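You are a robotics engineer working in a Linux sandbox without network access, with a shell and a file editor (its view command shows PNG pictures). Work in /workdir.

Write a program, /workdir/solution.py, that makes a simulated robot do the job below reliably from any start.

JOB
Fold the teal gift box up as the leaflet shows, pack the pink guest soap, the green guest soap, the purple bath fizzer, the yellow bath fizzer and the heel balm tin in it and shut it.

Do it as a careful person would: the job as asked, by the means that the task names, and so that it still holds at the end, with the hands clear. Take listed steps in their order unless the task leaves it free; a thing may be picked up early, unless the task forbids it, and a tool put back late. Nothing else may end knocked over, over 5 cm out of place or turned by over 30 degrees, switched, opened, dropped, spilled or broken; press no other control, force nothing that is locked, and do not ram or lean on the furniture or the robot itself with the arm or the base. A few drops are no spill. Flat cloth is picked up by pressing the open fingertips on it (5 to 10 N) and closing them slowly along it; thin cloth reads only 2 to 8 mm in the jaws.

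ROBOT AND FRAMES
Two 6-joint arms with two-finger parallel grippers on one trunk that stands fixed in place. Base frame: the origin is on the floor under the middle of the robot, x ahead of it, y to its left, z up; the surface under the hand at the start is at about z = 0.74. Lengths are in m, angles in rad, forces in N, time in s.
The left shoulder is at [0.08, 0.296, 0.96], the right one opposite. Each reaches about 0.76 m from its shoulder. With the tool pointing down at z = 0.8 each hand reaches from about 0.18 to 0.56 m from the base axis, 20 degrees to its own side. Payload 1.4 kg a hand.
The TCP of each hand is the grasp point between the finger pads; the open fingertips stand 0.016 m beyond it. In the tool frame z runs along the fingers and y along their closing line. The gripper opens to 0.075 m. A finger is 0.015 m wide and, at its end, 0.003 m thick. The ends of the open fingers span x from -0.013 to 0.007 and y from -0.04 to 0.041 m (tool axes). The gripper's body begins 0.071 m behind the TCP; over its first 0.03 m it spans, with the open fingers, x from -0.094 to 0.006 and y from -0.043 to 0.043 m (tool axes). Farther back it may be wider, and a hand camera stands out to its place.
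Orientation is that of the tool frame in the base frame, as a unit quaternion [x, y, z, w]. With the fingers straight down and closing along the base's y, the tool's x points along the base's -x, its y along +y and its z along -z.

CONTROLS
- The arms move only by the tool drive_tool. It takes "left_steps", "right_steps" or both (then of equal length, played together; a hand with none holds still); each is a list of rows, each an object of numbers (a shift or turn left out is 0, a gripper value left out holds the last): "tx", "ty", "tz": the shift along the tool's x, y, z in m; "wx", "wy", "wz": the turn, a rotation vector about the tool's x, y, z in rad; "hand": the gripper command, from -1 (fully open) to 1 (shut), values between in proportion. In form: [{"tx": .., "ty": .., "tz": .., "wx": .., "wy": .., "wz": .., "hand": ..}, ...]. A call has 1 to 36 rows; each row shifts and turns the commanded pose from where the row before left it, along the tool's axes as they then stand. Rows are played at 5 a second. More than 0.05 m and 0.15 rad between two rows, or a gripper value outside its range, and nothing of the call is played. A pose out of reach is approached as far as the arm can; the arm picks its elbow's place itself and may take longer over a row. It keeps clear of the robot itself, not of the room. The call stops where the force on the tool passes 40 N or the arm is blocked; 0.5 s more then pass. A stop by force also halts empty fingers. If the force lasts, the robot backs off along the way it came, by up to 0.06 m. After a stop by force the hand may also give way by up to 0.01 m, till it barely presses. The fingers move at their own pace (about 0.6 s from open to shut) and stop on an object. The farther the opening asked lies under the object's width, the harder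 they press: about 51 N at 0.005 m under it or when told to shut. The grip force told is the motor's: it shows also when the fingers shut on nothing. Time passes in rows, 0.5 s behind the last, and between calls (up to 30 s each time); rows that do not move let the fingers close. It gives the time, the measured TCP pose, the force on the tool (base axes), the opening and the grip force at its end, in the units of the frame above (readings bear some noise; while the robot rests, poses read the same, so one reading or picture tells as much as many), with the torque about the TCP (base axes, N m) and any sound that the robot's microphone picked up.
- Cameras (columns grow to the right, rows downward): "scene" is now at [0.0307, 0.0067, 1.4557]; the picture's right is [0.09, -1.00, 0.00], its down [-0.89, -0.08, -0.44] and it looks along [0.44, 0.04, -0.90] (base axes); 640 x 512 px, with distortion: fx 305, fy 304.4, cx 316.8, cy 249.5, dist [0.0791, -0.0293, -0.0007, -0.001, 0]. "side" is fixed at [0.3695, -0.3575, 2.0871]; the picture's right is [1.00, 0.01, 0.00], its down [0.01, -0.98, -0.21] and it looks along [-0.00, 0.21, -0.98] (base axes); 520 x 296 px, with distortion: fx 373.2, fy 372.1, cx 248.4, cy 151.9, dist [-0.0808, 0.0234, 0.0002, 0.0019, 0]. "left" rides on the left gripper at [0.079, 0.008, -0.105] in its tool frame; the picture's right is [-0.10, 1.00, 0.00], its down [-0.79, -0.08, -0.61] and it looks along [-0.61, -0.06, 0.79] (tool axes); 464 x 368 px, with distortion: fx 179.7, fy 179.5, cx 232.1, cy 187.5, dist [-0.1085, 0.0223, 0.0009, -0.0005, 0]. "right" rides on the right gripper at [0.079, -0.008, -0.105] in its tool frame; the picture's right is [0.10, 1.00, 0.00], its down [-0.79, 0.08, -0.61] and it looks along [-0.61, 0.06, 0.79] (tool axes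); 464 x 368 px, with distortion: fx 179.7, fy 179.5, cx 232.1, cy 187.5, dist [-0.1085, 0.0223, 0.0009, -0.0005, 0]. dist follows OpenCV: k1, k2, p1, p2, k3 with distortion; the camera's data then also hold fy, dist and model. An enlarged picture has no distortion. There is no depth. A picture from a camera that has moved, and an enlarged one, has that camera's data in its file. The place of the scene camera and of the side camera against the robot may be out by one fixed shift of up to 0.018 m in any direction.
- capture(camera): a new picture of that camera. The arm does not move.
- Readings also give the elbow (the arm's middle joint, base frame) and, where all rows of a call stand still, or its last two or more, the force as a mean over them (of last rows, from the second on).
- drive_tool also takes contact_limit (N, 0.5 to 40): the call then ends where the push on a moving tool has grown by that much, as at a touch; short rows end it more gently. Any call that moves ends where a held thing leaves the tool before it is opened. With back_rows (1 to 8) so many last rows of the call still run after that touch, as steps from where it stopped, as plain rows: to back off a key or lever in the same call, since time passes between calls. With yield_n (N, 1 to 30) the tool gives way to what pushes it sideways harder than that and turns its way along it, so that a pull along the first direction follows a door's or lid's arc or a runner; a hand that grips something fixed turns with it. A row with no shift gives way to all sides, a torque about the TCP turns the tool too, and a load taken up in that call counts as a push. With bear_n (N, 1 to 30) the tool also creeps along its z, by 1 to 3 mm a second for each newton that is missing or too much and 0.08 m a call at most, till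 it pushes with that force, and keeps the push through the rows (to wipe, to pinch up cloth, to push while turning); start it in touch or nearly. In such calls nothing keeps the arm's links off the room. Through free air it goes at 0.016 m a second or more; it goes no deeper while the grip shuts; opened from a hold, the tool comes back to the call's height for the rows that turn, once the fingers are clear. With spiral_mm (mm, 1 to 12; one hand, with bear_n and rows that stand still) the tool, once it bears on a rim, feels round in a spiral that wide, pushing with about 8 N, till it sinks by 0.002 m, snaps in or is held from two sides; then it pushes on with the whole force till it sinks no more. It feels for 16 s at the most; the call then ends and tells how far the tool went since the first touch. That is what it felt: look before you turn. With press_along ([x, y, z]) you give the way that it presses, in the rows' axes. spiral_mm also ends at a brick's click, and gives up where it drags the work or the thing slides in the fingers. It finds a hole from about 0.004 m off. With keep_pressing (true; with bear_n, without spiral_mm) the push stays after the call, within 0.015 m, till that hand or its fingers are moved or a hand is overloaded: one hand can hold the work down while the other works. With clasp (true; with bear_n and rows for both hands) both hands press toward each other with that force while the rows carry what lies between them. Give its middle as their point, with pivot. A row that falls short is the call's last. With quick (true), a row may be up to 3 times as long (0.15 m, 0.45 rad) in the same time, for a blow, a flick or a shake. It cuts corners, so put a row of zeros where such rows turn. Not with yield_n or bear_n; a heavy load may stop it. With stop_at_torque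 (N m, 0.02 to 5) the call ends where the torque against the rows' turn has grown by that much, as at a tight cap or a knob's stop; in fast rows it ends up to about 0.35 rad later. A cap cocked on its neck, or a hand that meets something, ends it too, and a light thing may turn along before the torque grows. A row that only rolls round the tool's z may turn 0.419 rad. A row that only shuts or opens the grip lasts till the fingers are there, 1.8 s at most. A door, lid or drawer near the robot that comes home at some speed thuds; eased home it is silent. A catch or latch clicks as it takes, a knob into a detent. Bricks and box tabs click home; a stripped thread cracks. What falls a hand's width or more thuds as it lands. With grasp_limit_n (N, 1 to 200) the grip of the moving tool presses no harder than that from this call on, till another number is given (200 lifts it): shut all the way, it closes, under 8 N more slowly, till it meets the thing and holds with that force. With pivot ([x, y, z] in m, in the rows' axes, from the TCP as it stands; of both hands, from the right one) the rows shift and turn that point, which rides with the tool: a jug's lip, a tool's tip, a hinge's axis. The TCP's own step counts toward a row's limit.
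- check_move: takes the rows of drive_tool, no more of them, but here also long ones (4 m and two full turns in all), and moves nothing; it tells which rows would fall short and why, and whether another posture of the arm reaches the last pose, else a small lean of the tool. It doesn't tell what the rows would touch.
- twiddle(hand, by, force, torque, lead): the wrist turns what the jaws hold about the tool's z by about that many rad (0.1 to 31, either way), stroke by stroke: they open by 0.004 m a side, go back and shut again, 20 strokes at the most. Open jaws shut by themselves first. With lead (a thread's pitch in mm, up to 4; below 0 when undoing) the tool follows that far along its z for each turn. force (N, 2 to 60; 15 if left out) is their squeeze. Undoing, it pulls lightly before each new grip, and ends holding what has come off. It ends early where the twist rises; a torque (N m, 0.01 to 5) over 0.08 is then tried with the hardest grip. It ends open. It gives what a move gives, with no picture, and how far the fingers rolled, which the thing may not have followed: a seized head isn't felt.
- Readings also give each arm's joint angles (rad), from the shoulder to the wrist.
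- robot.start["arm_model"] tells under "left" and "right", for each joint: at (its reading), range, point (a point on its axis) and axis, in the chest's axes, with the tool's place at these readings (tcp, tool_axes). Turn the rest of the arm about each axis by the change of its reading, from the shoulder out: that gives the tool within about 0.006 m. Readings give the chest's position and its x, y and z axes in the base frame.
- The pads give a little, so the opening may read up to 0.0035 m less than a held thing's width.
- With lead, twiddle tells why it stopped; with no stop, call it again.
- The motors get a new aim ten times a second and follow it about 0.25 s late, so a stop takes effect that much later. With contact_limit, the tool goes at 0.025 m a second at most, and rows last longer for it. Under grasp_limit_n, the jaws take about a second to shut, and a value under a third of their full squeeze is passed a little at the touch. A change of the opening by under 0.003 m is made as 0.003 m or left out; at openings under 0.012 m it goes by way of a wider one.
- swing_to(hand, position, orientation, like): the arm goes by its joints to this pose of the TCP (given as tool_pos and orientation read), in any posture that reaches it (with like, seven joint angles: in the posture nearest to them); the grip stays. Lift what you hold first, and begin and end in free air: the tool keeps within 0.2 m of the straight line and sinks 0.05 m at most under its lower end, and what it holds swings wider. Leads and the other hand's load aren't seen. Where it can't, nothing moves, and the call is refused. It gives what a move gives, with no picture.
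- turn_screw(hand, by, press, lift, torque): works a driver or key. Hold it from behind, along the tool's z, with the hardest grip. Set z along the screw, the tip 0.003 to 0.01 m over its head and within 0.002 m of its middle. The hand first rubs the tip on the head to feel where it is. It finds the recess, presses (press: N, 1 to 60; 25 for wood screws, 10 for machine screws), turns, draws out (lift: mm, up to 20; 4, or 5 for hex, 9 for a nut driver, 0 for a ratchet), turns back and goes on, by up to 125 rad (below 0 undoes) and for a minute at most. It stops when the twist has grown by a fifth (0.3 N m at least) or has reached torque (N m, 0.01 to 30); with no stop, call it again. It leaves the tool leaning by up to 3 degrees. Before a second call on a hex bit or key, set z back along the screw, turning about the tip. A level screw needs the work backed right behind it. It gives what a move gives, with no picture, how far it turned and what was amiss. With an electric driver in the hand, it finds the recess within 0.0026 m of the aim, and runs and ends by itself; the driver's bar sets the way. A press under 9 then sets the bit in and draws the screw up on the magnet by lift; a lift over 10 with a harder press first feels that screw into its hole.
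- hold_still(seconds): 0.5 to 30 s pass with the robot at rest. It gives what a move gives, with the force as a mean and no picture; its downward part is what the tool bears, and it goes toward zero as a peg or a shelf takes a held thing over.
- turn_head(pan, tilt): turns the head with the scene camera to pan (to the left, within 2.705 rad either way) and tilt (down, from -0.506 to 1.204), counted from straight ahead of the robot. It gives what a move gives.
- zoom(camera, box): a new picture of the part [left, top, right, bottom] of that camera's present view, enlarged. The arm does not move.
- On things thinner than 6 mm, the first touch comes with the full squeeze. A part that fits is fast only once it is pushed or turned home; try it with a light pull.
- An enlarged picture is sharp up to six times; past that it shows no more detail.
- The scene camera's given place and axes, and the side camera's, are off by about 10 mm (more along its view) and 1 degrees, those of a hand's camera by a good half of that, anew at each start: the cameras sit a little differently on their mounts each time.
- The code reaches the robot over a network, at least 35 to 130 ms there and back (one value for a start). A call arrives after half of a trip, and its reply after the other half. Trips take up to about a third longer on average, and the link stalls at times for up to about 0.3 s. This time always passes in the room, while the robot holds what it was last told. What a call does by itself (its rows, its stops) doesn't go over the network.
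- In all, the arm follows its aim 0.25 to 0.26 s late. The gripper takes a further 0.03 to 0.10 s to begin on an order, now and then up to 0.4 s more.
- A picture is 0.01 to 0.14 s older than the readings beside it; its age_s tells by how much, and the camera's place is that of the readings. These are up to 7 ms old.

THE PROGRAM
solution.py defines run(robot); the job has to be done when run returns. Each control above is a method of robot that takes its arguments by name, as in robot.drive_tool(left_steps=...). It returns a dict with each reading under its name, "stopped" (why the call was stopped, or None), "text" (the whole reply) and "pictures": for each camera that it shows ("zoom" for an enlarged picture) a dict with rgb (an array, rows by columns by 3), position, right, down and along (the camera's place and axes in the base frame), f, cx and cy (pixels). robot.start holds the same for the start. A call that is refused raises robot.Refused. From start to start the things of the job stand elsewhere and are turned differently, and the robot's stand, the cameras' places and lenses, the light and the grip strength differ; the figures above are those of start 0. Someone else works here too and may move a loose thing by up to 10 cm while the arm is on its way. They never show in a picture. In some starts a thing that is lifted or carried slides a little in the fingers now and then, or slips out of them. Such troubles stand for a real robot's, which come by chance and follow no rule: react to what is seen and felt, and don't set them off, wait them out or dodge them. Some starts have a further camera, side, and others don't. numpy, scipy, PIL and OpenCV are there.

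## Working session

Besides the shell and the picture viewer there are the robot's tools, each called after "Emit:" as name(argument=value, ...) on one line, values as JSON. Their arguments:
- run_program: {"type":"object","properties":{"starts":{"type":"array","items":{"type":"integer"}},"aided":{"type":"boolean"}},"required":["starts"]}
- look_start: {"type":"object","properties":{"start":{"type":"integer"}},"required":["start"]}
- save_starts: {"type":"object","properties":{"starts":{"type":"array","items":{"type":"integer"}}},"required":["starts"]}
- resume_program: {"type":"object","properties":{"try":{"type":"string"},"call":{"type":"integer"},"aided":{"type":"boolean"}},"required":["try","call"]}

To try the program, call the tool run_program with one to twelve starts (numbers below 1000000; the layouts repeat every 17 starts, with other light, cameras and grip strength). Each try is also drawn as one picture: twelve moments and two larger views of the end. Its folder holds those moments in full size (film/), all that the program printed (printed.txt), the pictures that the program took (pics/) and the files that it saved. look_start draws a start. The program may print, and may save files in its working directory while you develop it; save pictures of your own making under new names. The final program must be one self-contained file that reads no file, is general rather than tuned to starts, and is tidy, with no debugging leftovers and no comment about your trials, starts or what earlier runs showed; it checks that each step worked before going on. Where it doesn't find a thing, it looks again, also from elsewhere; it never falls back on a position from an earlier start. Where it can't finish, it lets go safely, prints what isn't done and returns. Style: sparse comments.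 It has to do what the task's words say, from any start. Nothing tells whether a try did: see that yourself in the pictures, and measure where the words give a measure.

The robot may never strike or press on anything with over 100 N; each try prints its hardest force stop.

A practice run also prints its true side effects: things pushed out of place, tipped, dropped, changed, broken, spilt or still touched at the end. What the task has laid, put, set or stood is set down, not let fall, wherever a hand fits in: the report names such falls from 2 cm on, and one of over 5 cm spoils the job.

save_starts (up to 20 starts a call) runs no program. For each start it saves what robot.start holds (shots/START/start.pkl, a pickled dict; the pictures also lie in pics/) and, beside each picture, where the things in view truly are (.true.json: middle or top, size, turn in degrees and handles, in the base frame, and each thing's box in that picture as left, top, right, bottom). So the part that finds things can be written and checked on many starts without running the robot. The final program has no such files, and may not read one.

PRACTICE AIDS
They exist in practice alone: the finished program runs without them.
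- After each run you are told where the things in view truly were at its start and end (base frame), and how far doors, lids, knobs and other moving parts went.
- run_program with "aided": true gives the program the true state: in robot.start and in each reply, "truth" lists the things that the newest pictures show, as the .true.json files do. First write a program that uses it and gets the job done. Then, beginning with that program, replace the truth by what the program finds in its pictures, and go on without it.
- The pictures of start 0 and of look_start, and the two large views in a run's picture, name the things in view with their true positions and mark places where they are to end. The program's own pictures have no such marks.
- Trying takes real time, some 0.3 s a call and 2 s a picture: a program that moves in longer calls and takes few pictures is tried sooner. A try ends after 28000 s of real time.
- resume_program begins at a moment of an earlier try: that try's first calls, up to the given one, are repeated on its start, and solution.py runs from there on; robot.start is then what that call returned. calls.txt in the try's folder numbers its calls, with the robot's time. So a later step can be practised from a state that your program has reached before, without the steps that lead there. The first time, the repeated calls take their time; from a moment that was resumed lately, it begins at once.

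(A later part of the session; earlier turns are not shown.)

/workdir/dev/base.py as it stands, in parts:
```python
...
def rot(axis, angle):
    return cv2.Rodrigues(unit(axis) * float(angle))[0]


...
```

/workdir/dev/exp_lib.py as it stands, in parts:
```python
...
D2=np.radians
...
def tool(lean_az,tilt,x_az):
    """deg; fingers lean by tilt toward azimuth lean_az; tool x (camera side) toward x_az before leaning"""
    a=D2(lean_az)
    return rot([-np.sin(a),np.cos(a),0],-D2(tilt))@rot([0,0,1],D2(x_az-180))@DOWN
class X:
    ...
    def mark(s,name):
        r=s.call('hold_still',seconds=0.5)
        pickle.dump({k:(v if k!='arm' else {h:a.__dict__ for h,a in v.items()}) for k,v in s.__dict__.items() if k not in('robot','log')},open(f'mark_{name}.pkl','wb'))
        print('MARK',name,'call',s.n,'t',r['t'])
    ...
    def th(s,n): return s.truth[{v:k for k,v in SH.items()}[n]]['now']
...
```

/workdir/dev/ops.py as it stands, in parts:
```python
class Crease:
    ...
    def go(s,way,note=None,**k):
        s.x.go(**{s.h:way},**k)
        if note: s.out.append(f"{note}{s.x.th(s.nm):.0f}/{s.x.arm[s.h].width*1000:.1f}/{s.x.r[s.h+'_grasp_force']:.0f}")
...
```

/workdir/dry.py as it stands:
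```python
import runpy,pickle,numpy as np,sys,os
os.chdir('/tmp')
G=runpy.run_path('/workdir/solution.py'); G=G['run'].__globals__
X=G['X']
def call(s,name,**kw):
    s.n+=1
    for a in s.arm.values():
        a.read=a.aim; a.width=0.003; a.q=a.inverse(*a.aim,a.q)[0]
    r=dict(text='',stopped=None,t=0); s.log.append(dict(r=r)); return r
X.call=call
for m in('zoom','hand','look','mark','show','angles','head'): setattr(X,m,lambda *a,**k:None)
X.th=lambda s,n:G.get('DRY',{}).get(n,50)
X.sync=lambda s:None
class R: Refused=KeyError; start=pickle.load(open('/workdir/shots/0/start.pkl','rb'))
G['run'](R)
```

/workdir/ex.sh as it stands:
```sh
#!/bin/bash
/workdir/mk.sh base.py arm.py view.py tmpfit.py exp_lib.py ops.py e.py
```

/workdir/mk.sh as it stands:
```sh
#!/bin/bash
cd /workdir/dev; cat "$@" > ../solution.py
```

Emit:
resume_program(try="068_start0", call=129, aided=true)

```text
start 0: the program ran to its end; ended at 304 s after 1 calls; force stops 0; side effects: gift box front is still touched; gift box inner is still touched; gift box left back ear is still touched; picture: runs/070_start0/film.png
truly, at the start (base frame, m): teal gift box middle [0.372, -0.137, 0.741], turned 171.0 degrees; pink guest soap middle [0.31, 0.22, 0.753], turned -87.0 degrees; teal gift box inside top [0.372, -0.139, 0.743], turned 171.0 degrees; green guest soap middle [0.392, 0.138, 0.753], turned -87.0 degrees; purple bath fizzer middle [0.31, 0.138, 0.753], turned -90.0 degrees; yellow bath fizzer middle [0.392, 0.22, 0.753], turned -90.0 degrees; heel balm tin middle [0.472, 0.18, 0.753], turned -90.0 degrees; teal gift box front wall middle [0.389, -0.031, 0.741], turned to -0.0 degrees (shut 90.0, open 0.0); teal gift box right side middle [0.256, -0.118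, 0.741], turned to 0.0 degrees (shut 90.0, open 0.0); teal gift box right front ear middle [0.273, -0.012, 0.741], turned to -0.0 degrees (shut 90.0, open 0.0); teal gift box wall top middle [0.393, -0.003, 0.741], turned to -0.0 degrees (shut 90.0, open 0.0); teal gift box inner wall middle [0.398, 0.026, 0.741], turned to -0.0 degrees (shut 90.0, open 0.0); teal gift box back wall middle [0.355, -0.243, 0.741], turned to -0.0 degrees (shut 90.0, open 0.0); teal gift box right back ear middle [0.239, -0.224, 0.741], turned to 0.0 degrees (shut 90.0, open 0.0); teal gift box left side middle [0.488, -0.156, 0.741], turned to 0.0 degrees (shut 90.0, open 0.0); teal gift box left front ear middle [0.504, -0.049, 0.741], turned to -0.0 degrees (shut 90.0, open 0.0)
truly, at the end (base frame, m): teal gift box middle [0.384, -0.198, 0.745], turned 173.0 degrees; pink guest soap middle [0.31, 0.22, 0.753], turned -87.0 degrees; teal gift box inside top [0.384, -0.199, 0.746], turned 173.0 degrees; green guest soap middle [0.392, 0.138, 0.753], turned -87.0 degrees; purple bath fizzer middle [0.31, 0.138, 0.753], turned -90.0 degrees; yellow bath fizzer middle [0.392, 0.22, 0.753], turned -90.0 degrees; heel balm tin middle [0.472, 0.18, 0.753], turned -90.0 degrees; teal gift box front wall middle [0.395, -0.116, 0.767], turned to 89.6 degrees (shut 90.0, open 0.0); teal gift box inner wall middle [0.394, -0.123, 0.77], turned to 107.0 degrees (shut 90.0, open 0.0); teal gift box wall top middle [0.394, -0.118, 0.794], turned to 70.2 degrees (shut 90.0, open 0.0); teal gift box right front ear middle [0.332, -0.111, 0.768], turned to 89.6 degrees (shut 90.0, open 0.0); teal gift box back wall middle [0.371, -0.304, 0.748], turned to -2.0 degrees (shut 90.0, open 0.0); teal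 gift box right back ear middle [0.311, -0.268, 0.774], turned to 86.2 degrees (shut 90.0, open 0.0); teal gift box left back ear middle [0.436, -0.286, 0.773], turned to 82.3 degrees (shut 90.0, open 0.0); teal gift box right side middle [0.293, -0.185, 0.77], turned to 88.2 degrees (shut 90.0, open 0.0); teal gift box left side middle [0.475, -0.208, 0.77], turned to 91.7 degrees (shut 90.0, open 0.0)
truly, parts that move: teal gift box front wall turns from 90 (shut) to 0 (open) degrees: -0 at the start, -0 to 90 on the way, 89.6 at the end; teal gift box right side turns from 90 (shut) to 0 (open) degrees: 0 at the start, 0 to 90.2 on the way, 88.2 at the end; teal gift box right front ear turns from 90 (shut) to 0 (open) degrees: -0 at the start, -0 to 90.2 on the way, 89.6 at the end; teal gift box wall top turns from 90 (shut) to 0 (open) degrees: -0 at the start, -0 to 97.4 on the way, 70.2 at the end; teal gift box inner wall turns from 90 (shut) to 0 (open) degrees: -0 at the start, -0 to 107 on the way, 107 at the end; teal gift box back wall turns from 90 (shut) to 0 (open) degrees: -0 at the start, -2 to -0 on the way, -2 at the end; teal gift box right back ear turns from 90 (shut) to 0 (open) degrees: 0 at the start, 0 to 86.3 on the way, 86.2 at the end; teal gift box left side turns from 90 (shut) to 0 (open) degrees: 0 at the start, 0 to 91.7 on the way, 91.7 at the end
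#130 squeeze l -13,81,19 e=-3,3,2 F=-2,-1,2 w=11.0/51 [384 -198 -7 t2] back=-2 inner=107 earFN=90 sideN=88 top=70 stops so far: 1 | stopped in row 12 (left hand): the arm was blocked; the commanded pose is now the measured one
ABORT
```

```bash
cd /workdir; cat > dev/e.py <<'EOF'
RESUME='068_start0/mark_half.pkl'
DRY=dict(inner=21,top=0,front=32)
def main(x):
    T=lambda l:rot([1,0,0],-D2(l))@tool(0,28,180); R=T(0); x.strict=False
    x.go(left=[([-10,70,17],T(-4),0,[0,0,-3])]*3+[([-10,Y,17],T(l),0) for Y,l in((72,1),(74,5),(76,8),(77,7),(78,3),(78,0),(78,0))],v=3,opts=dict(grasp_limit_n=200),tag='squeeze')
    for l in(-5,4,-6,0): x.go(left=[([-10,78,16],T(l),0,[0,0,-3])]*3,tag=f'rock{l}'); print(x.th('front'),x.th('top'),x.th('inner'))
    x.mark('home')
    x.go(left=[([-10,78,16],R,13)]*4,tag='ease')
    x.go(left=[([-10,78,16],R,30)]*5,tag='open')
EOF
./ex.sh; python dry.py | grep -e '!!'
```

```text
(no output)
```

Emit:
resume_program(try="068_start0", call=129, aided=true)

```text
start 0: the program ran to its end; ended at 313 s after 8 calls; force stops 0; side effects: gift box is still touched; gift box left back ear is still touched; picture: runs/071_start0/film.png
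truly, at the start (base frame, m): teal gift box middle [0.372, -0.137, 0.741], turned 171.0 degrees; pink guest soap middle [0.31, 0.22, 0.753], turned -87.0 degrees; teal gift box inside top [0.372, -0.139, 0.743], turned 171.0 degrees; green guest soap middle [0.392, 0.138, 0.753], turned -87.0 degrees; purple bath fizzer middle [0.31, 0.138, 0.753], turned -90.0 degrees; yellow bath fizzer middle [0.392, 0.22, 0.753], turned -90.0 degrees; heel balm tin middle [0.472, 0.18, 0.753], turned -90.0 degrees; teal gift box front wall middle [0.389, -0.031, 0.741], turned to -0.0 degrees (shut 90.0, open 0.0); teal gift box right side middle [0.256, -0.118, 0.741], turned to 0.0 degrees (shut 90.0, open 0.0); teal gift box right front ear middle [0.273, -0.012, 0.741], turned to -0.0 degrees (shut 90.0, open 0.0); teal gift box wall top middle [0.393, -0.003, 0.741], turned to -0.0 degrees (shut 90.0, open 0.0); teal gift box inner wall middle [0.398, 0.026, 0.741], turned to -0.0 degrees (shut 90.0, open 0.0); teal gift box back wall middle [0.355, -0.243, 0.741], turned to -0.0 degrees (shut 90.0, open 0.0); teal gift box right back ear middle [0.239, -0.224, 0.741], turned to 0.0 degrees (shut 90.0, open 0.0); teal gift box left side middle [0.488, -0.156, 0.741], turned to 0.0 degrees (shut 90.0, open 0.0); teal gift box left front ear middle [0.504, -0.049, 0.741], turned to -0.0 degrees (shut 90.0, open 0.0)
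truly, at the end (base frame, m): teal gift box middle [0.385, -0.202, 0.741], turned 173.0 degrees; pink guest soap middle [0.31, 0.22, 0.753], turned -87.0 degrees; teal gift box inside top [0.385, -0.203, 0.743], turned 173.0 degrees; green guest soap middle [0.392, 0.138, 0.753], turned -87.0 degrees; purple bath fizzer middle [0.31, 0.138, 0.753], turned -90.0 degrees; yellow bath fizzer middle [0.392, 0.22, 0.753], turned -90.0 degrees; heel balm tin middle [0.472, 0.18, 0.753], turned -90.0 degrees; teal gift box inner wall middle [0.395, -0.127, 0.769], turned to 104.6 degrees (shut 90.0, open 0.0); teal gift box front wall middle [0.396, -0.121, 0.767], turned to 89.7 degrees (shut 90.0, open 0.0); teal gift box wall top middle [0.395, -0.124, 0.793], turned to 74.4 degrees (shut 90.0, open 0.0); teal gift box right front ear middle [0.333, -0.116, 0.768], turned to 89.6 degrees (shut 90.0, open 0.0); teal gift box back wall middle [0.372, -0.308, 0.741], turned to 0.0 degrees (shut 90.0, open 0.0); teal gift box right back ear middle [0.312, -0.273, 0.768], turned to 86.2 degrees (shut 90.0, open 0.0); teal gift box left back ear middle [0.437, -0.292, 0.766], turned to 80.8 degrees (shut 90.0, open 0.0); teal gift box right side middle [0.294, -0.19, 0.767], turned to 88.5 degrees (shut 90.0, open 0.0); teal gift box left side middle [0.475, -0.213, 0.767], turned to 91.6 degrees (shut 90.0, open 0.0)
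truly, parts that move: teal gift box front wall turns from 90 (shut) to 0 (open) degrees: -0 at the start, -0 to 90.5 on the way, 89.7 at the end; teal gift box right side turns from 90 (shut) to 0 (open) degrees: 0 at the start, 0 to 90.2 on the way, 88.5 at the end; teal gift box right front ear turns from 90 (shut) to 0 (open) degrees: -0 at the start, -0 to 90.2 on the way, 89.6 at the end; teal gift box wall top turns from 90 (shut) to 0 (open) degrees: -0 at the start, -0 to 97.4 on the way, 74.4 at the end; teal gift box inner wall turns from 90 (shut) to 0 (open) degrees: -0 at the start, -0 to 107.9 on the way, 104.6 at the end; teal gift box back wall turns from 90 (shut) to 0 (open) degrees: -0 at the start, -0 to 0.5 on the way, 0 at the end; teal gift box right back ear turns from 90 (shut) to 0 (open) degrees: 0 at the start, 0 to 86.3 on the way, 86.2 at the end; teal gift box left side turns from 90 (shut) to 0 (open) degrees: 0 at the start, 0 to 91.6 on the way, 91.6 at the end
#130 squeeze l -12,78,18 e=-2,-0,1 F=-4,3,1 w=8.5/51 [385 -201 -7 t0] inner=107 earFN=90 top=73 
#131 rock-5 l -14,76,19 e=-4,-2,3 F=-3,5,5 w=9.0/51 [385 -201 -7 t0]  
90.5 74.0 106.3
#132 rock4 l -11,77,19 e=-1,-1,3 F=1,-6,5 w=9.2/51 [385 -201 -7 t0]  
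89.8 72.3 107.9
#133 rock-6 l -13,76,21 e=-3,-2,5 F=-3,6,3 w=9.2/51 [385 -202 -7 t1] inner=105 top=76 
90.5 75.7 104.6
#134 rock0 l -11,77,19 e=-1,-1,3 F=2,-2,5 w=8.5/51 [385 -202 -7 t0] inner=107 earBF=81 top=73 
89.9 73.4 106.9
MARK home call 135 t 309.7
#136 ease l -12,78,17 e=-2,-0,1 F=-1,1,-0 w=12.4/0 [385 -202 -7 t0] inner=105 sideN=88 
#137 open l -10,77,18 e=-0,-1,2 F=-1,1,-0 w=30.6/0 [385 -202 -7 t0]
```

```bash
cd /workdir; ls dev; wc -l dev/*.py
```

```text
arm.py
base.py
box.py
e.py
e1.py
e2.py
errfit.py
errfit2.py
exp_lib.py
flatfit.py
guardfit.py
kp.py
ops.py
reach.py
rect0.py
tmpfit.py
view.py
  137 dev/arm.py
   63 dev/base.py
   41 dev/box.py
    9 dev/e.py
   20 dev/e1.py
   43 dev/e2.py
   18 dev/errfit.py
   34 dev/errfit2.py
  148 dev/exp_lib.py
   74 dev/flatfit.py
   33 dev/guardfit.py
   19 dev/kp.py
  135 dev/ops.py
   26 dev/reach.py
   27 dev/rect0.py
   29 dev/tmpfit.py
   62 dev/view.py
  918 total
```

```bash
cd /workdir; cat dev/base.py dev/arm.py dev/view.py dev/box.py
```

```text
import numpy as np
import cv2
from scipy.ndimage import map_coordinates
from scipy.spatial.transform import Rotation as Rot

HANDS = ('left', 'right')
TABLE = 0.74
TIP = np.array([0.001, 0.0, 0.016])
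DOWN = np.diag([-1.0, 1.0, -1.0])


def unit(v):
    v = np.asarray(v, float)
    return v / np.linalg.norm(v)


def rot(axis, angle):
    return cv2.Rodrigues(unit(axis) * float(angle))[0]


def turn(vector):
    return cv2.Rodrigues(np.array(vector, float))[0]


def rotvec(R):
    return Rot.from_matrix(R).as_rotvec()


class Chain:
    """Kinematics of one arm."""

    def __init__(self, model, chest):
        keep = [i for i, a in enumerate(model['axis']) if np.linalg.norm(a) > 0.5]
        self.keep = keep
        self.at = np.array(model['at'])[keep]
        self.lo, self.hi = np.array(model['range'])[keep].T
        self.points = np.array(model['point'])[keep] + chest
        self.axes = np.array([unit(model['axis'][i]) for i in keep])
        self.tcp = np.array(model['tcp']) + chest
        u, _, vt = np.linalg.svd(np.array(model['tool_axes']).T)
        self.R = u @ vt

    def forward(self, q):
        R, t = np.eye(3), np.zeros(3)
        points, axes = np.empty((6, 3)), np.empty((6, 3))
        for i in range(6):
            points[i], axes[i] = R @ self.points[i] + t, R @ self.axes[i]
            Q = cv2.Rodrigues(axes[i] * (q[i] - self.at[i]))[0]
            R, t = Q @ R, Q @ (t - points[i]) + points[i]
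        return R @ self.tcp + t, R @ self.R, points, axes

    def inverse(self, p, R, q):
        q = np.array(q, float)
        for _ in range(40):
            pq, Rq, points, axes = self.forward(q)
            e = np.r_[p - pq, 0.2 * cv2.Rodrigues(R @ Rq.T)[0].ravel()]
            miss = np.linalg.norm(e)
            if miss < 1e-4:
                break
            J = np.vstack([np.cross(axes, pq - points).T, 0.2 * axes.T])
            dq = np.linalg.solve(J.T @ J + 1e-4 * np.eye(6), J.T @ e)
            q = np.clip(q + dq * min(1, 0.4 / np.abs(dq).max()), self.lo, self.hi)
        return q, miss


HULL = np.array([[2, -1, 11, 6], [19, -1, -11, 18], [-14, 0, -36, 15], [-23, 0, -56, 17], [-90, -5, -45, 16],
                 [-15, 40, -74, 18], [-8, -36, -72, 15], [-60, 33, -83, 19], [-83, -30, -80, 22],
                 [-43, -10, -130, 31], [-46, -2, -169, 42], [87, 7, -117, 23], [40, 1, -103, 10],
                 [69, 1, 77, 43], [51, 1, 36, 37], [2, 2, 5, 58], [59, 0, -1, 36], [118, -1, -3, 35]]) / 1000
HULL_LINK = np.array([0] * 13 + [1] * 3 + [2] * 2)


def gap_to_trunk(balls):
    reach = np.hypot(np.maximum(balls[:, 0] - 0.1475, 0), np.maximum(balls[:, 2] - 0.848, 0))
    return (reach - HULL[:, 3]).min() - 0.014


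def gap_between(a, b):
    return (np.linalg.norm(a[:, None] - b, axis=2) - HULL[:, 3:] - HULL[:, 3]).min() + 0.019


class Arm(Chain):
    """One arm, with a model of how far its hand truly is from where it is read.

    The error is linear in joint offsets, a shift and lean of the arm's foot, sag under its own
    weight, link lengths, and the seat of the hand camera."""

    MASSES = np.array([1.47, 0.98, 0.47, 0.40, 0.65])
    STIFFNESS = np.array([80.0, 80.0, 80.0, 10.0, 10.0, 10.0])
    FLEX = np.array([0.0025, 0.0011, 0.0014, 0.005, 0.006, 0.003])
    OWN = 17
    strain = np.zeros(6)

    def __init__(self, name, start):
        super().__init__(start['arm_model'][name], np.array(start['chest position']))
        self.name = name
        self.shoulder = self.points[0].copy()
        self.info = np.eye(self.OWN + 6)
        self.sum = np.zeros(self.OWN + 6)
        self.sum[11:15] = 1.0
        self.error = self.sum.copy()
        self.update(start)
        self.aim = self.read

    def update(self, reply):
        h = self.name
        self.read = (np.array(reply[h + '_tool_pos']), Rot.from_quat(reply[h + '_orientation']).as_matrix())
        self.q = np.array(reply[h + '_joint angles'])[self.keep]
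        self.force = np.array(reply.get(h + '_mean force', reply[h + '_contact_force']))
        self.width = reply[h + '_grip_width']

    def basis(self, q):
        p, R, P, A = self.forward(q)
        centres = np.array([(P[1] + P[2]) / 2, (P[2] + P[3]) / 2, P[4], P[5], p + R @ [-0.04, 0, -0.08]])
        weights = np.outer(self.MASSES, [0, 0, -9.81])
        load = [np.cross(centres[j - 1:] - P[j], weights[j - 1:]).sum(0) @ A[j] for j in range(1, 5)]
        J = np.vstack([np.cross(A, p - P).T, A.T])
        E = np.eye(3)
        return np.c_[0.03 * J,
                     0.015 * np.vstack([E, 0 * E]),
                     0.02 * np.vstack([np.cross(E, p - P[0]).T, E])[:, :2],
                     J[:, 1:5] * load * [0.0008, 0.001, 0.003, 0.003],
                     0.004 * np.vstack([np.c_[P[2] - P[1], P[3] - P[2]], np.zeros((3, 2))])]

    def offset(self, q):
        d = self.basis(q) @ self.error[:self.OWN]
        return d[:3], turn(d[3:])

    @property
    def pose(self):
        """Where the TCP truly is."""
        d, D = self.offset(self.q)
        (at, Q), (to, S) = self.forward(self.q)[:2], self.forward(self.q - self.strain)[:2]
        return self.read[0] + d + to - at, S @ Q.T @ D @ self.read[1]

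    @property
    def tip(self):
        p, R = self.pose
        return p + R @ TIP

    def aim_for(self, p, R, q, push=None, point=TIP):
        """The command that truly brings the TCP to this pose and makes the tip push with this force,
        the joint angles there and the shortfall."""
        for _ in range(2):
            d, D = self.offset(q)
            aim = p - d, D.T @ R
            q, miss = self.inverse(*aim, q)
        self.strain = np.zeros(6)
        if push is not None and np.any(push):
            at, Q, P, A = self.forward(q)
            torque = np.cross(A, at + Q @ point - P) @ push
            self.strain = torque * self.FLEX
            to, S = self.forward(q + torque / self.STIFFNESS + self.strain)[:2]
            aim = aim[0] + to - at, S @ Q.T @ aim[1]
        return aim, q, miss

    def hull(self, q):
        """Centres of the balls (HULL) that stand for the hand, the wrist and the forearm."""
        p, R, P, A = self.forward(q)
        out = np.sign(A[4] @ (P[4] - P[3])) * A[4]
        down = np.cross(out, A[3])
        back = unit(P[2] - P[3])
        origins = np.array([p, P[3], P[3]])
        frames = np.array([R * [1, 1 if self.name == 'left' else -1, 1],
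                           np.c_[out, A[3], down * np.sign(down @ (P[4] - P[3]))],
                           np.c_[back, A[3], np.cross(back, A[3])]])
        return origins[HULL_LINK] + np.einsum('kij,kj->ki', frames[HULL_LINK], HULL[:, :3])

    def camera_basis(self, view):
        p, R = self.read
        B = self.basis(self.q)
        B[:3] += np.cross(B[3:].T, view.given[0] - p).T
        return np.c_[B, np.block([[0.005 * R, 0 * R], [0 * R, 0.011 * R]])]

    def place_camera(self, view):
        view.shift(self.camera_basis(view) @ self.error)

    def learn(self, A, y, cov):
        W = np.linalg.inv(cov)
        self.info += A.T @ W @ A
        self.sum += A.T @ W @ y
        self.error = np.linalg.solve(self.info, self.sum)

    def learn_seat(self, view, pixels):
        """Takes in where the hand camera sees the tips of its own open fingers."""
        p, R = self.read
        corners = p + np.array([[0.0062, s * (self.width / 2 + 0.0013), 0.0157] for s in (-1, 1)]) @ R.T
        seat = self.camera_basis(view)
        seat[:, :self.OWN] = 0

        def seen(e):
            view.shift(seat @ e)
            return view.project(corners)[0].ravel()

        e = np.zeros(len(self.error))
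        for _ in range(3):
            A = np.array([(seen(e + 0.01 * d) - seen(e)) / 0.01 for d in np.eye(len(e))]).T
            y = pixels.ravel() - seen(e) + A @ e
            e = np.linalg.solve(A.T @ A + 0.2 * np.eye(len(e)), A.T @ y)
        self.learn(A, y, np.eye(4) * (view.f / 900) ** 2)


class View:
    """A picture and the camera that took it."""

    def __init__(self, picture):
        self.rgb = np.asarray(picture['rgb']).astype(np.float32)
        self.f, self.cx, self.cy = picture['f'], picture['cx'], picture['cy']
        self.fy = picture.get('fy', self.f)
        self.dist = np.array(picture.get('dist', np.zeros(5)), float)
        u, _, vt = np.linalg.svd(np.c_[picture['right'], picture['down'], picture['along']])
        self.given = np.array(picture['position'], float), u @ vt
        self.shift(np.zeros(6))

    def shift(self, d):
        self.moved = np.array(d)
        self.p, self.R = self.given[0] + d[:3], turn(d[3:]) @ self.given[1]

    def project(self, P):
        d = (np.atleast_2d(P) - self.p) @ self.R
        z = np.maximum(d[:, 2], 1e-3)
        x, y = d[:, 0] / z, d[:, 1] / z
        r2 = x * x + y * y
        k1, k2, p1, p2, _ = self.dist
        k = 1 + k1 * r2 + k2 * r2 * r2
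        u = self.cx + self.f * (x * k + 2 * p1 * x * y + p2 * (r2 + 2 * x * x))
        v = self.cy + self.fy * (y * k + p1 * (r2 + 2 * y * y) + 2 * p2 * x * y)
        h, w = self.rgb.shape[:2]
        return np.c_[u, v], (d[:, 2] > 0.02) & (r2 < 4) & (u > 2) & (v > 2) & (u < w - 3) & (v < h - 3)

    def on_plane(self, pixels, z):
        K = np.array([[self.f, 0, self.cx], [0, self.fy, self.cy], [0, 0, 1]])
        n = cv2.undistortPoints(np.array(pixels, float).reshape(-1, 1, 2), K, self.dist).reshape(-1, 2)
        rays = np.c_[n, np.ones(len(n))] @ self.R.T
        return self.p + rays * ((z - self.p[2]) / rays[:, 2])[:, None]


def sample(image, uv):
    return map_coordinates(image, [uv[..., 1], uv[..., 0]], order=1, cval=0)


def fingertips(view):
    """Pixels of the two open fingertips in an enlarged hand picture, or None."""
    light = cv2.GaussianBlur(view.rgb.max(2), (0, 0), 1.0)
    h, w = light.shape
    dark = np.percentile(light, 8)
    rough = light < dark + 0.35 * (np.median(light[:h // 4]) - dark)
    rough = cv2.morphologyEx(rough.astype(np.uint8), cv2.MORPH_OPEN, np.ones((5, 5), np.uint8))
    tips = []
    for left in (0, w // 2):
        n, labels, stats, _ = cv2.connectedComponentsWithStats(rough[:, left:left + w // 2])
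        if n < 2:
            return None
        rows, cols = np.nonzero(labels == 1 + stats[1:, cv2.CC_STAT_AREA].argmax())
        top = rows.min()
        if not 12 < top < h - 20:
            return None
        u = cols[rows < top + 3].mean() + left
        v = np.arange(top - 10, top + 8, 0.25)
        line = sample(light, np.c_[np.full(len(v), u), v])
        tips.append([u, v[np.argmax(line < (line[:12].mean() + line[-12:].mean()) / 2)]])
    return np.array(tips)


def both(half):
    return half + [(-x, y) for x, y in half[::-1]]


def blank():
    """The panels as they lie flat, in mm: name -> (parent, point of the crease, way across it, outline)."""
    panels = {
        'base': (None, None, None, both([(91.5, -81.6), (91.5, 81.6)])),
        'front': ('base', (0, 81.6), (0, 1), both([(93, 81.6), (93, 132.4)])),
        'top': ('front', (0, 132.4), (0, 1), both([(89, 132.4), (89, 139.4)])),
        'inner': ('top', (0, 139.4), (0, 1),
                  both([(89, 139.4), (86, 190.1), (68, 190.1), (66, 193.1), (33, 193.1), (31, 190.1)])),
        'back': ('base', (0, -81.6), (0, -1), both([(93, -81.6), (93, -132.5)])),
        'lid': ('back', (0, -132.5), (0, -1), both([(87.3, -132.5), (87.3, -285.5)])),
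        'flap': ('lid', (0, -285.5), (0, -1), both([(83, -285.5), (70.7, -331)]))}
    for s, end in ((1, 'far'), (-1, 'near')):
        def flip(points, t=1):
            return [(s * x, t * y) for x, y in points]
        panels[end + ' side'] = 'base', (s * 91.5, 0), (s, 0), flip([(91.5, 80), (142.9, 80), (142.9, -80), (91.5, -80)])
        panels[end + ' wing'] = 'lid', (s * 87.3, -225), (s, 0), flip(
            [(87.3, -139.5), (104, -147.5), (117, -163), (130.2, -188), (130.2, -265), (87.3, -281)])
        for t, place in ((1, ' front ear'), (-1, ' back ear')):
            panels[end + place] = end + ' side', (s * 117, t * 78.4), (0, t), flip(
                [(93.8, 78.4), (93.8, 138.9), (130.8, 138.9), (141, 119), (141, 78.4)], t)
    return panels


PANELS = blank()


def fold(angles):
    """Where each panel is in the box's frame at these crease angles (degrees): name -> (turn, shift)."""
    frames = {'base': (np.eye(3), np.array([0, 0, 1.5]))}
    for name, (parent, point, way, _) in PANELS.items():
        if parent:
            R, t = frames[parent]
            Q, o = rot([way[1], -way[0], 0], np.radians(angles.get(name, 0))), np.array([*point, 0])
            frames[name] = R @ Q, t + R @ (o - Q @ o)
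    return frames
```

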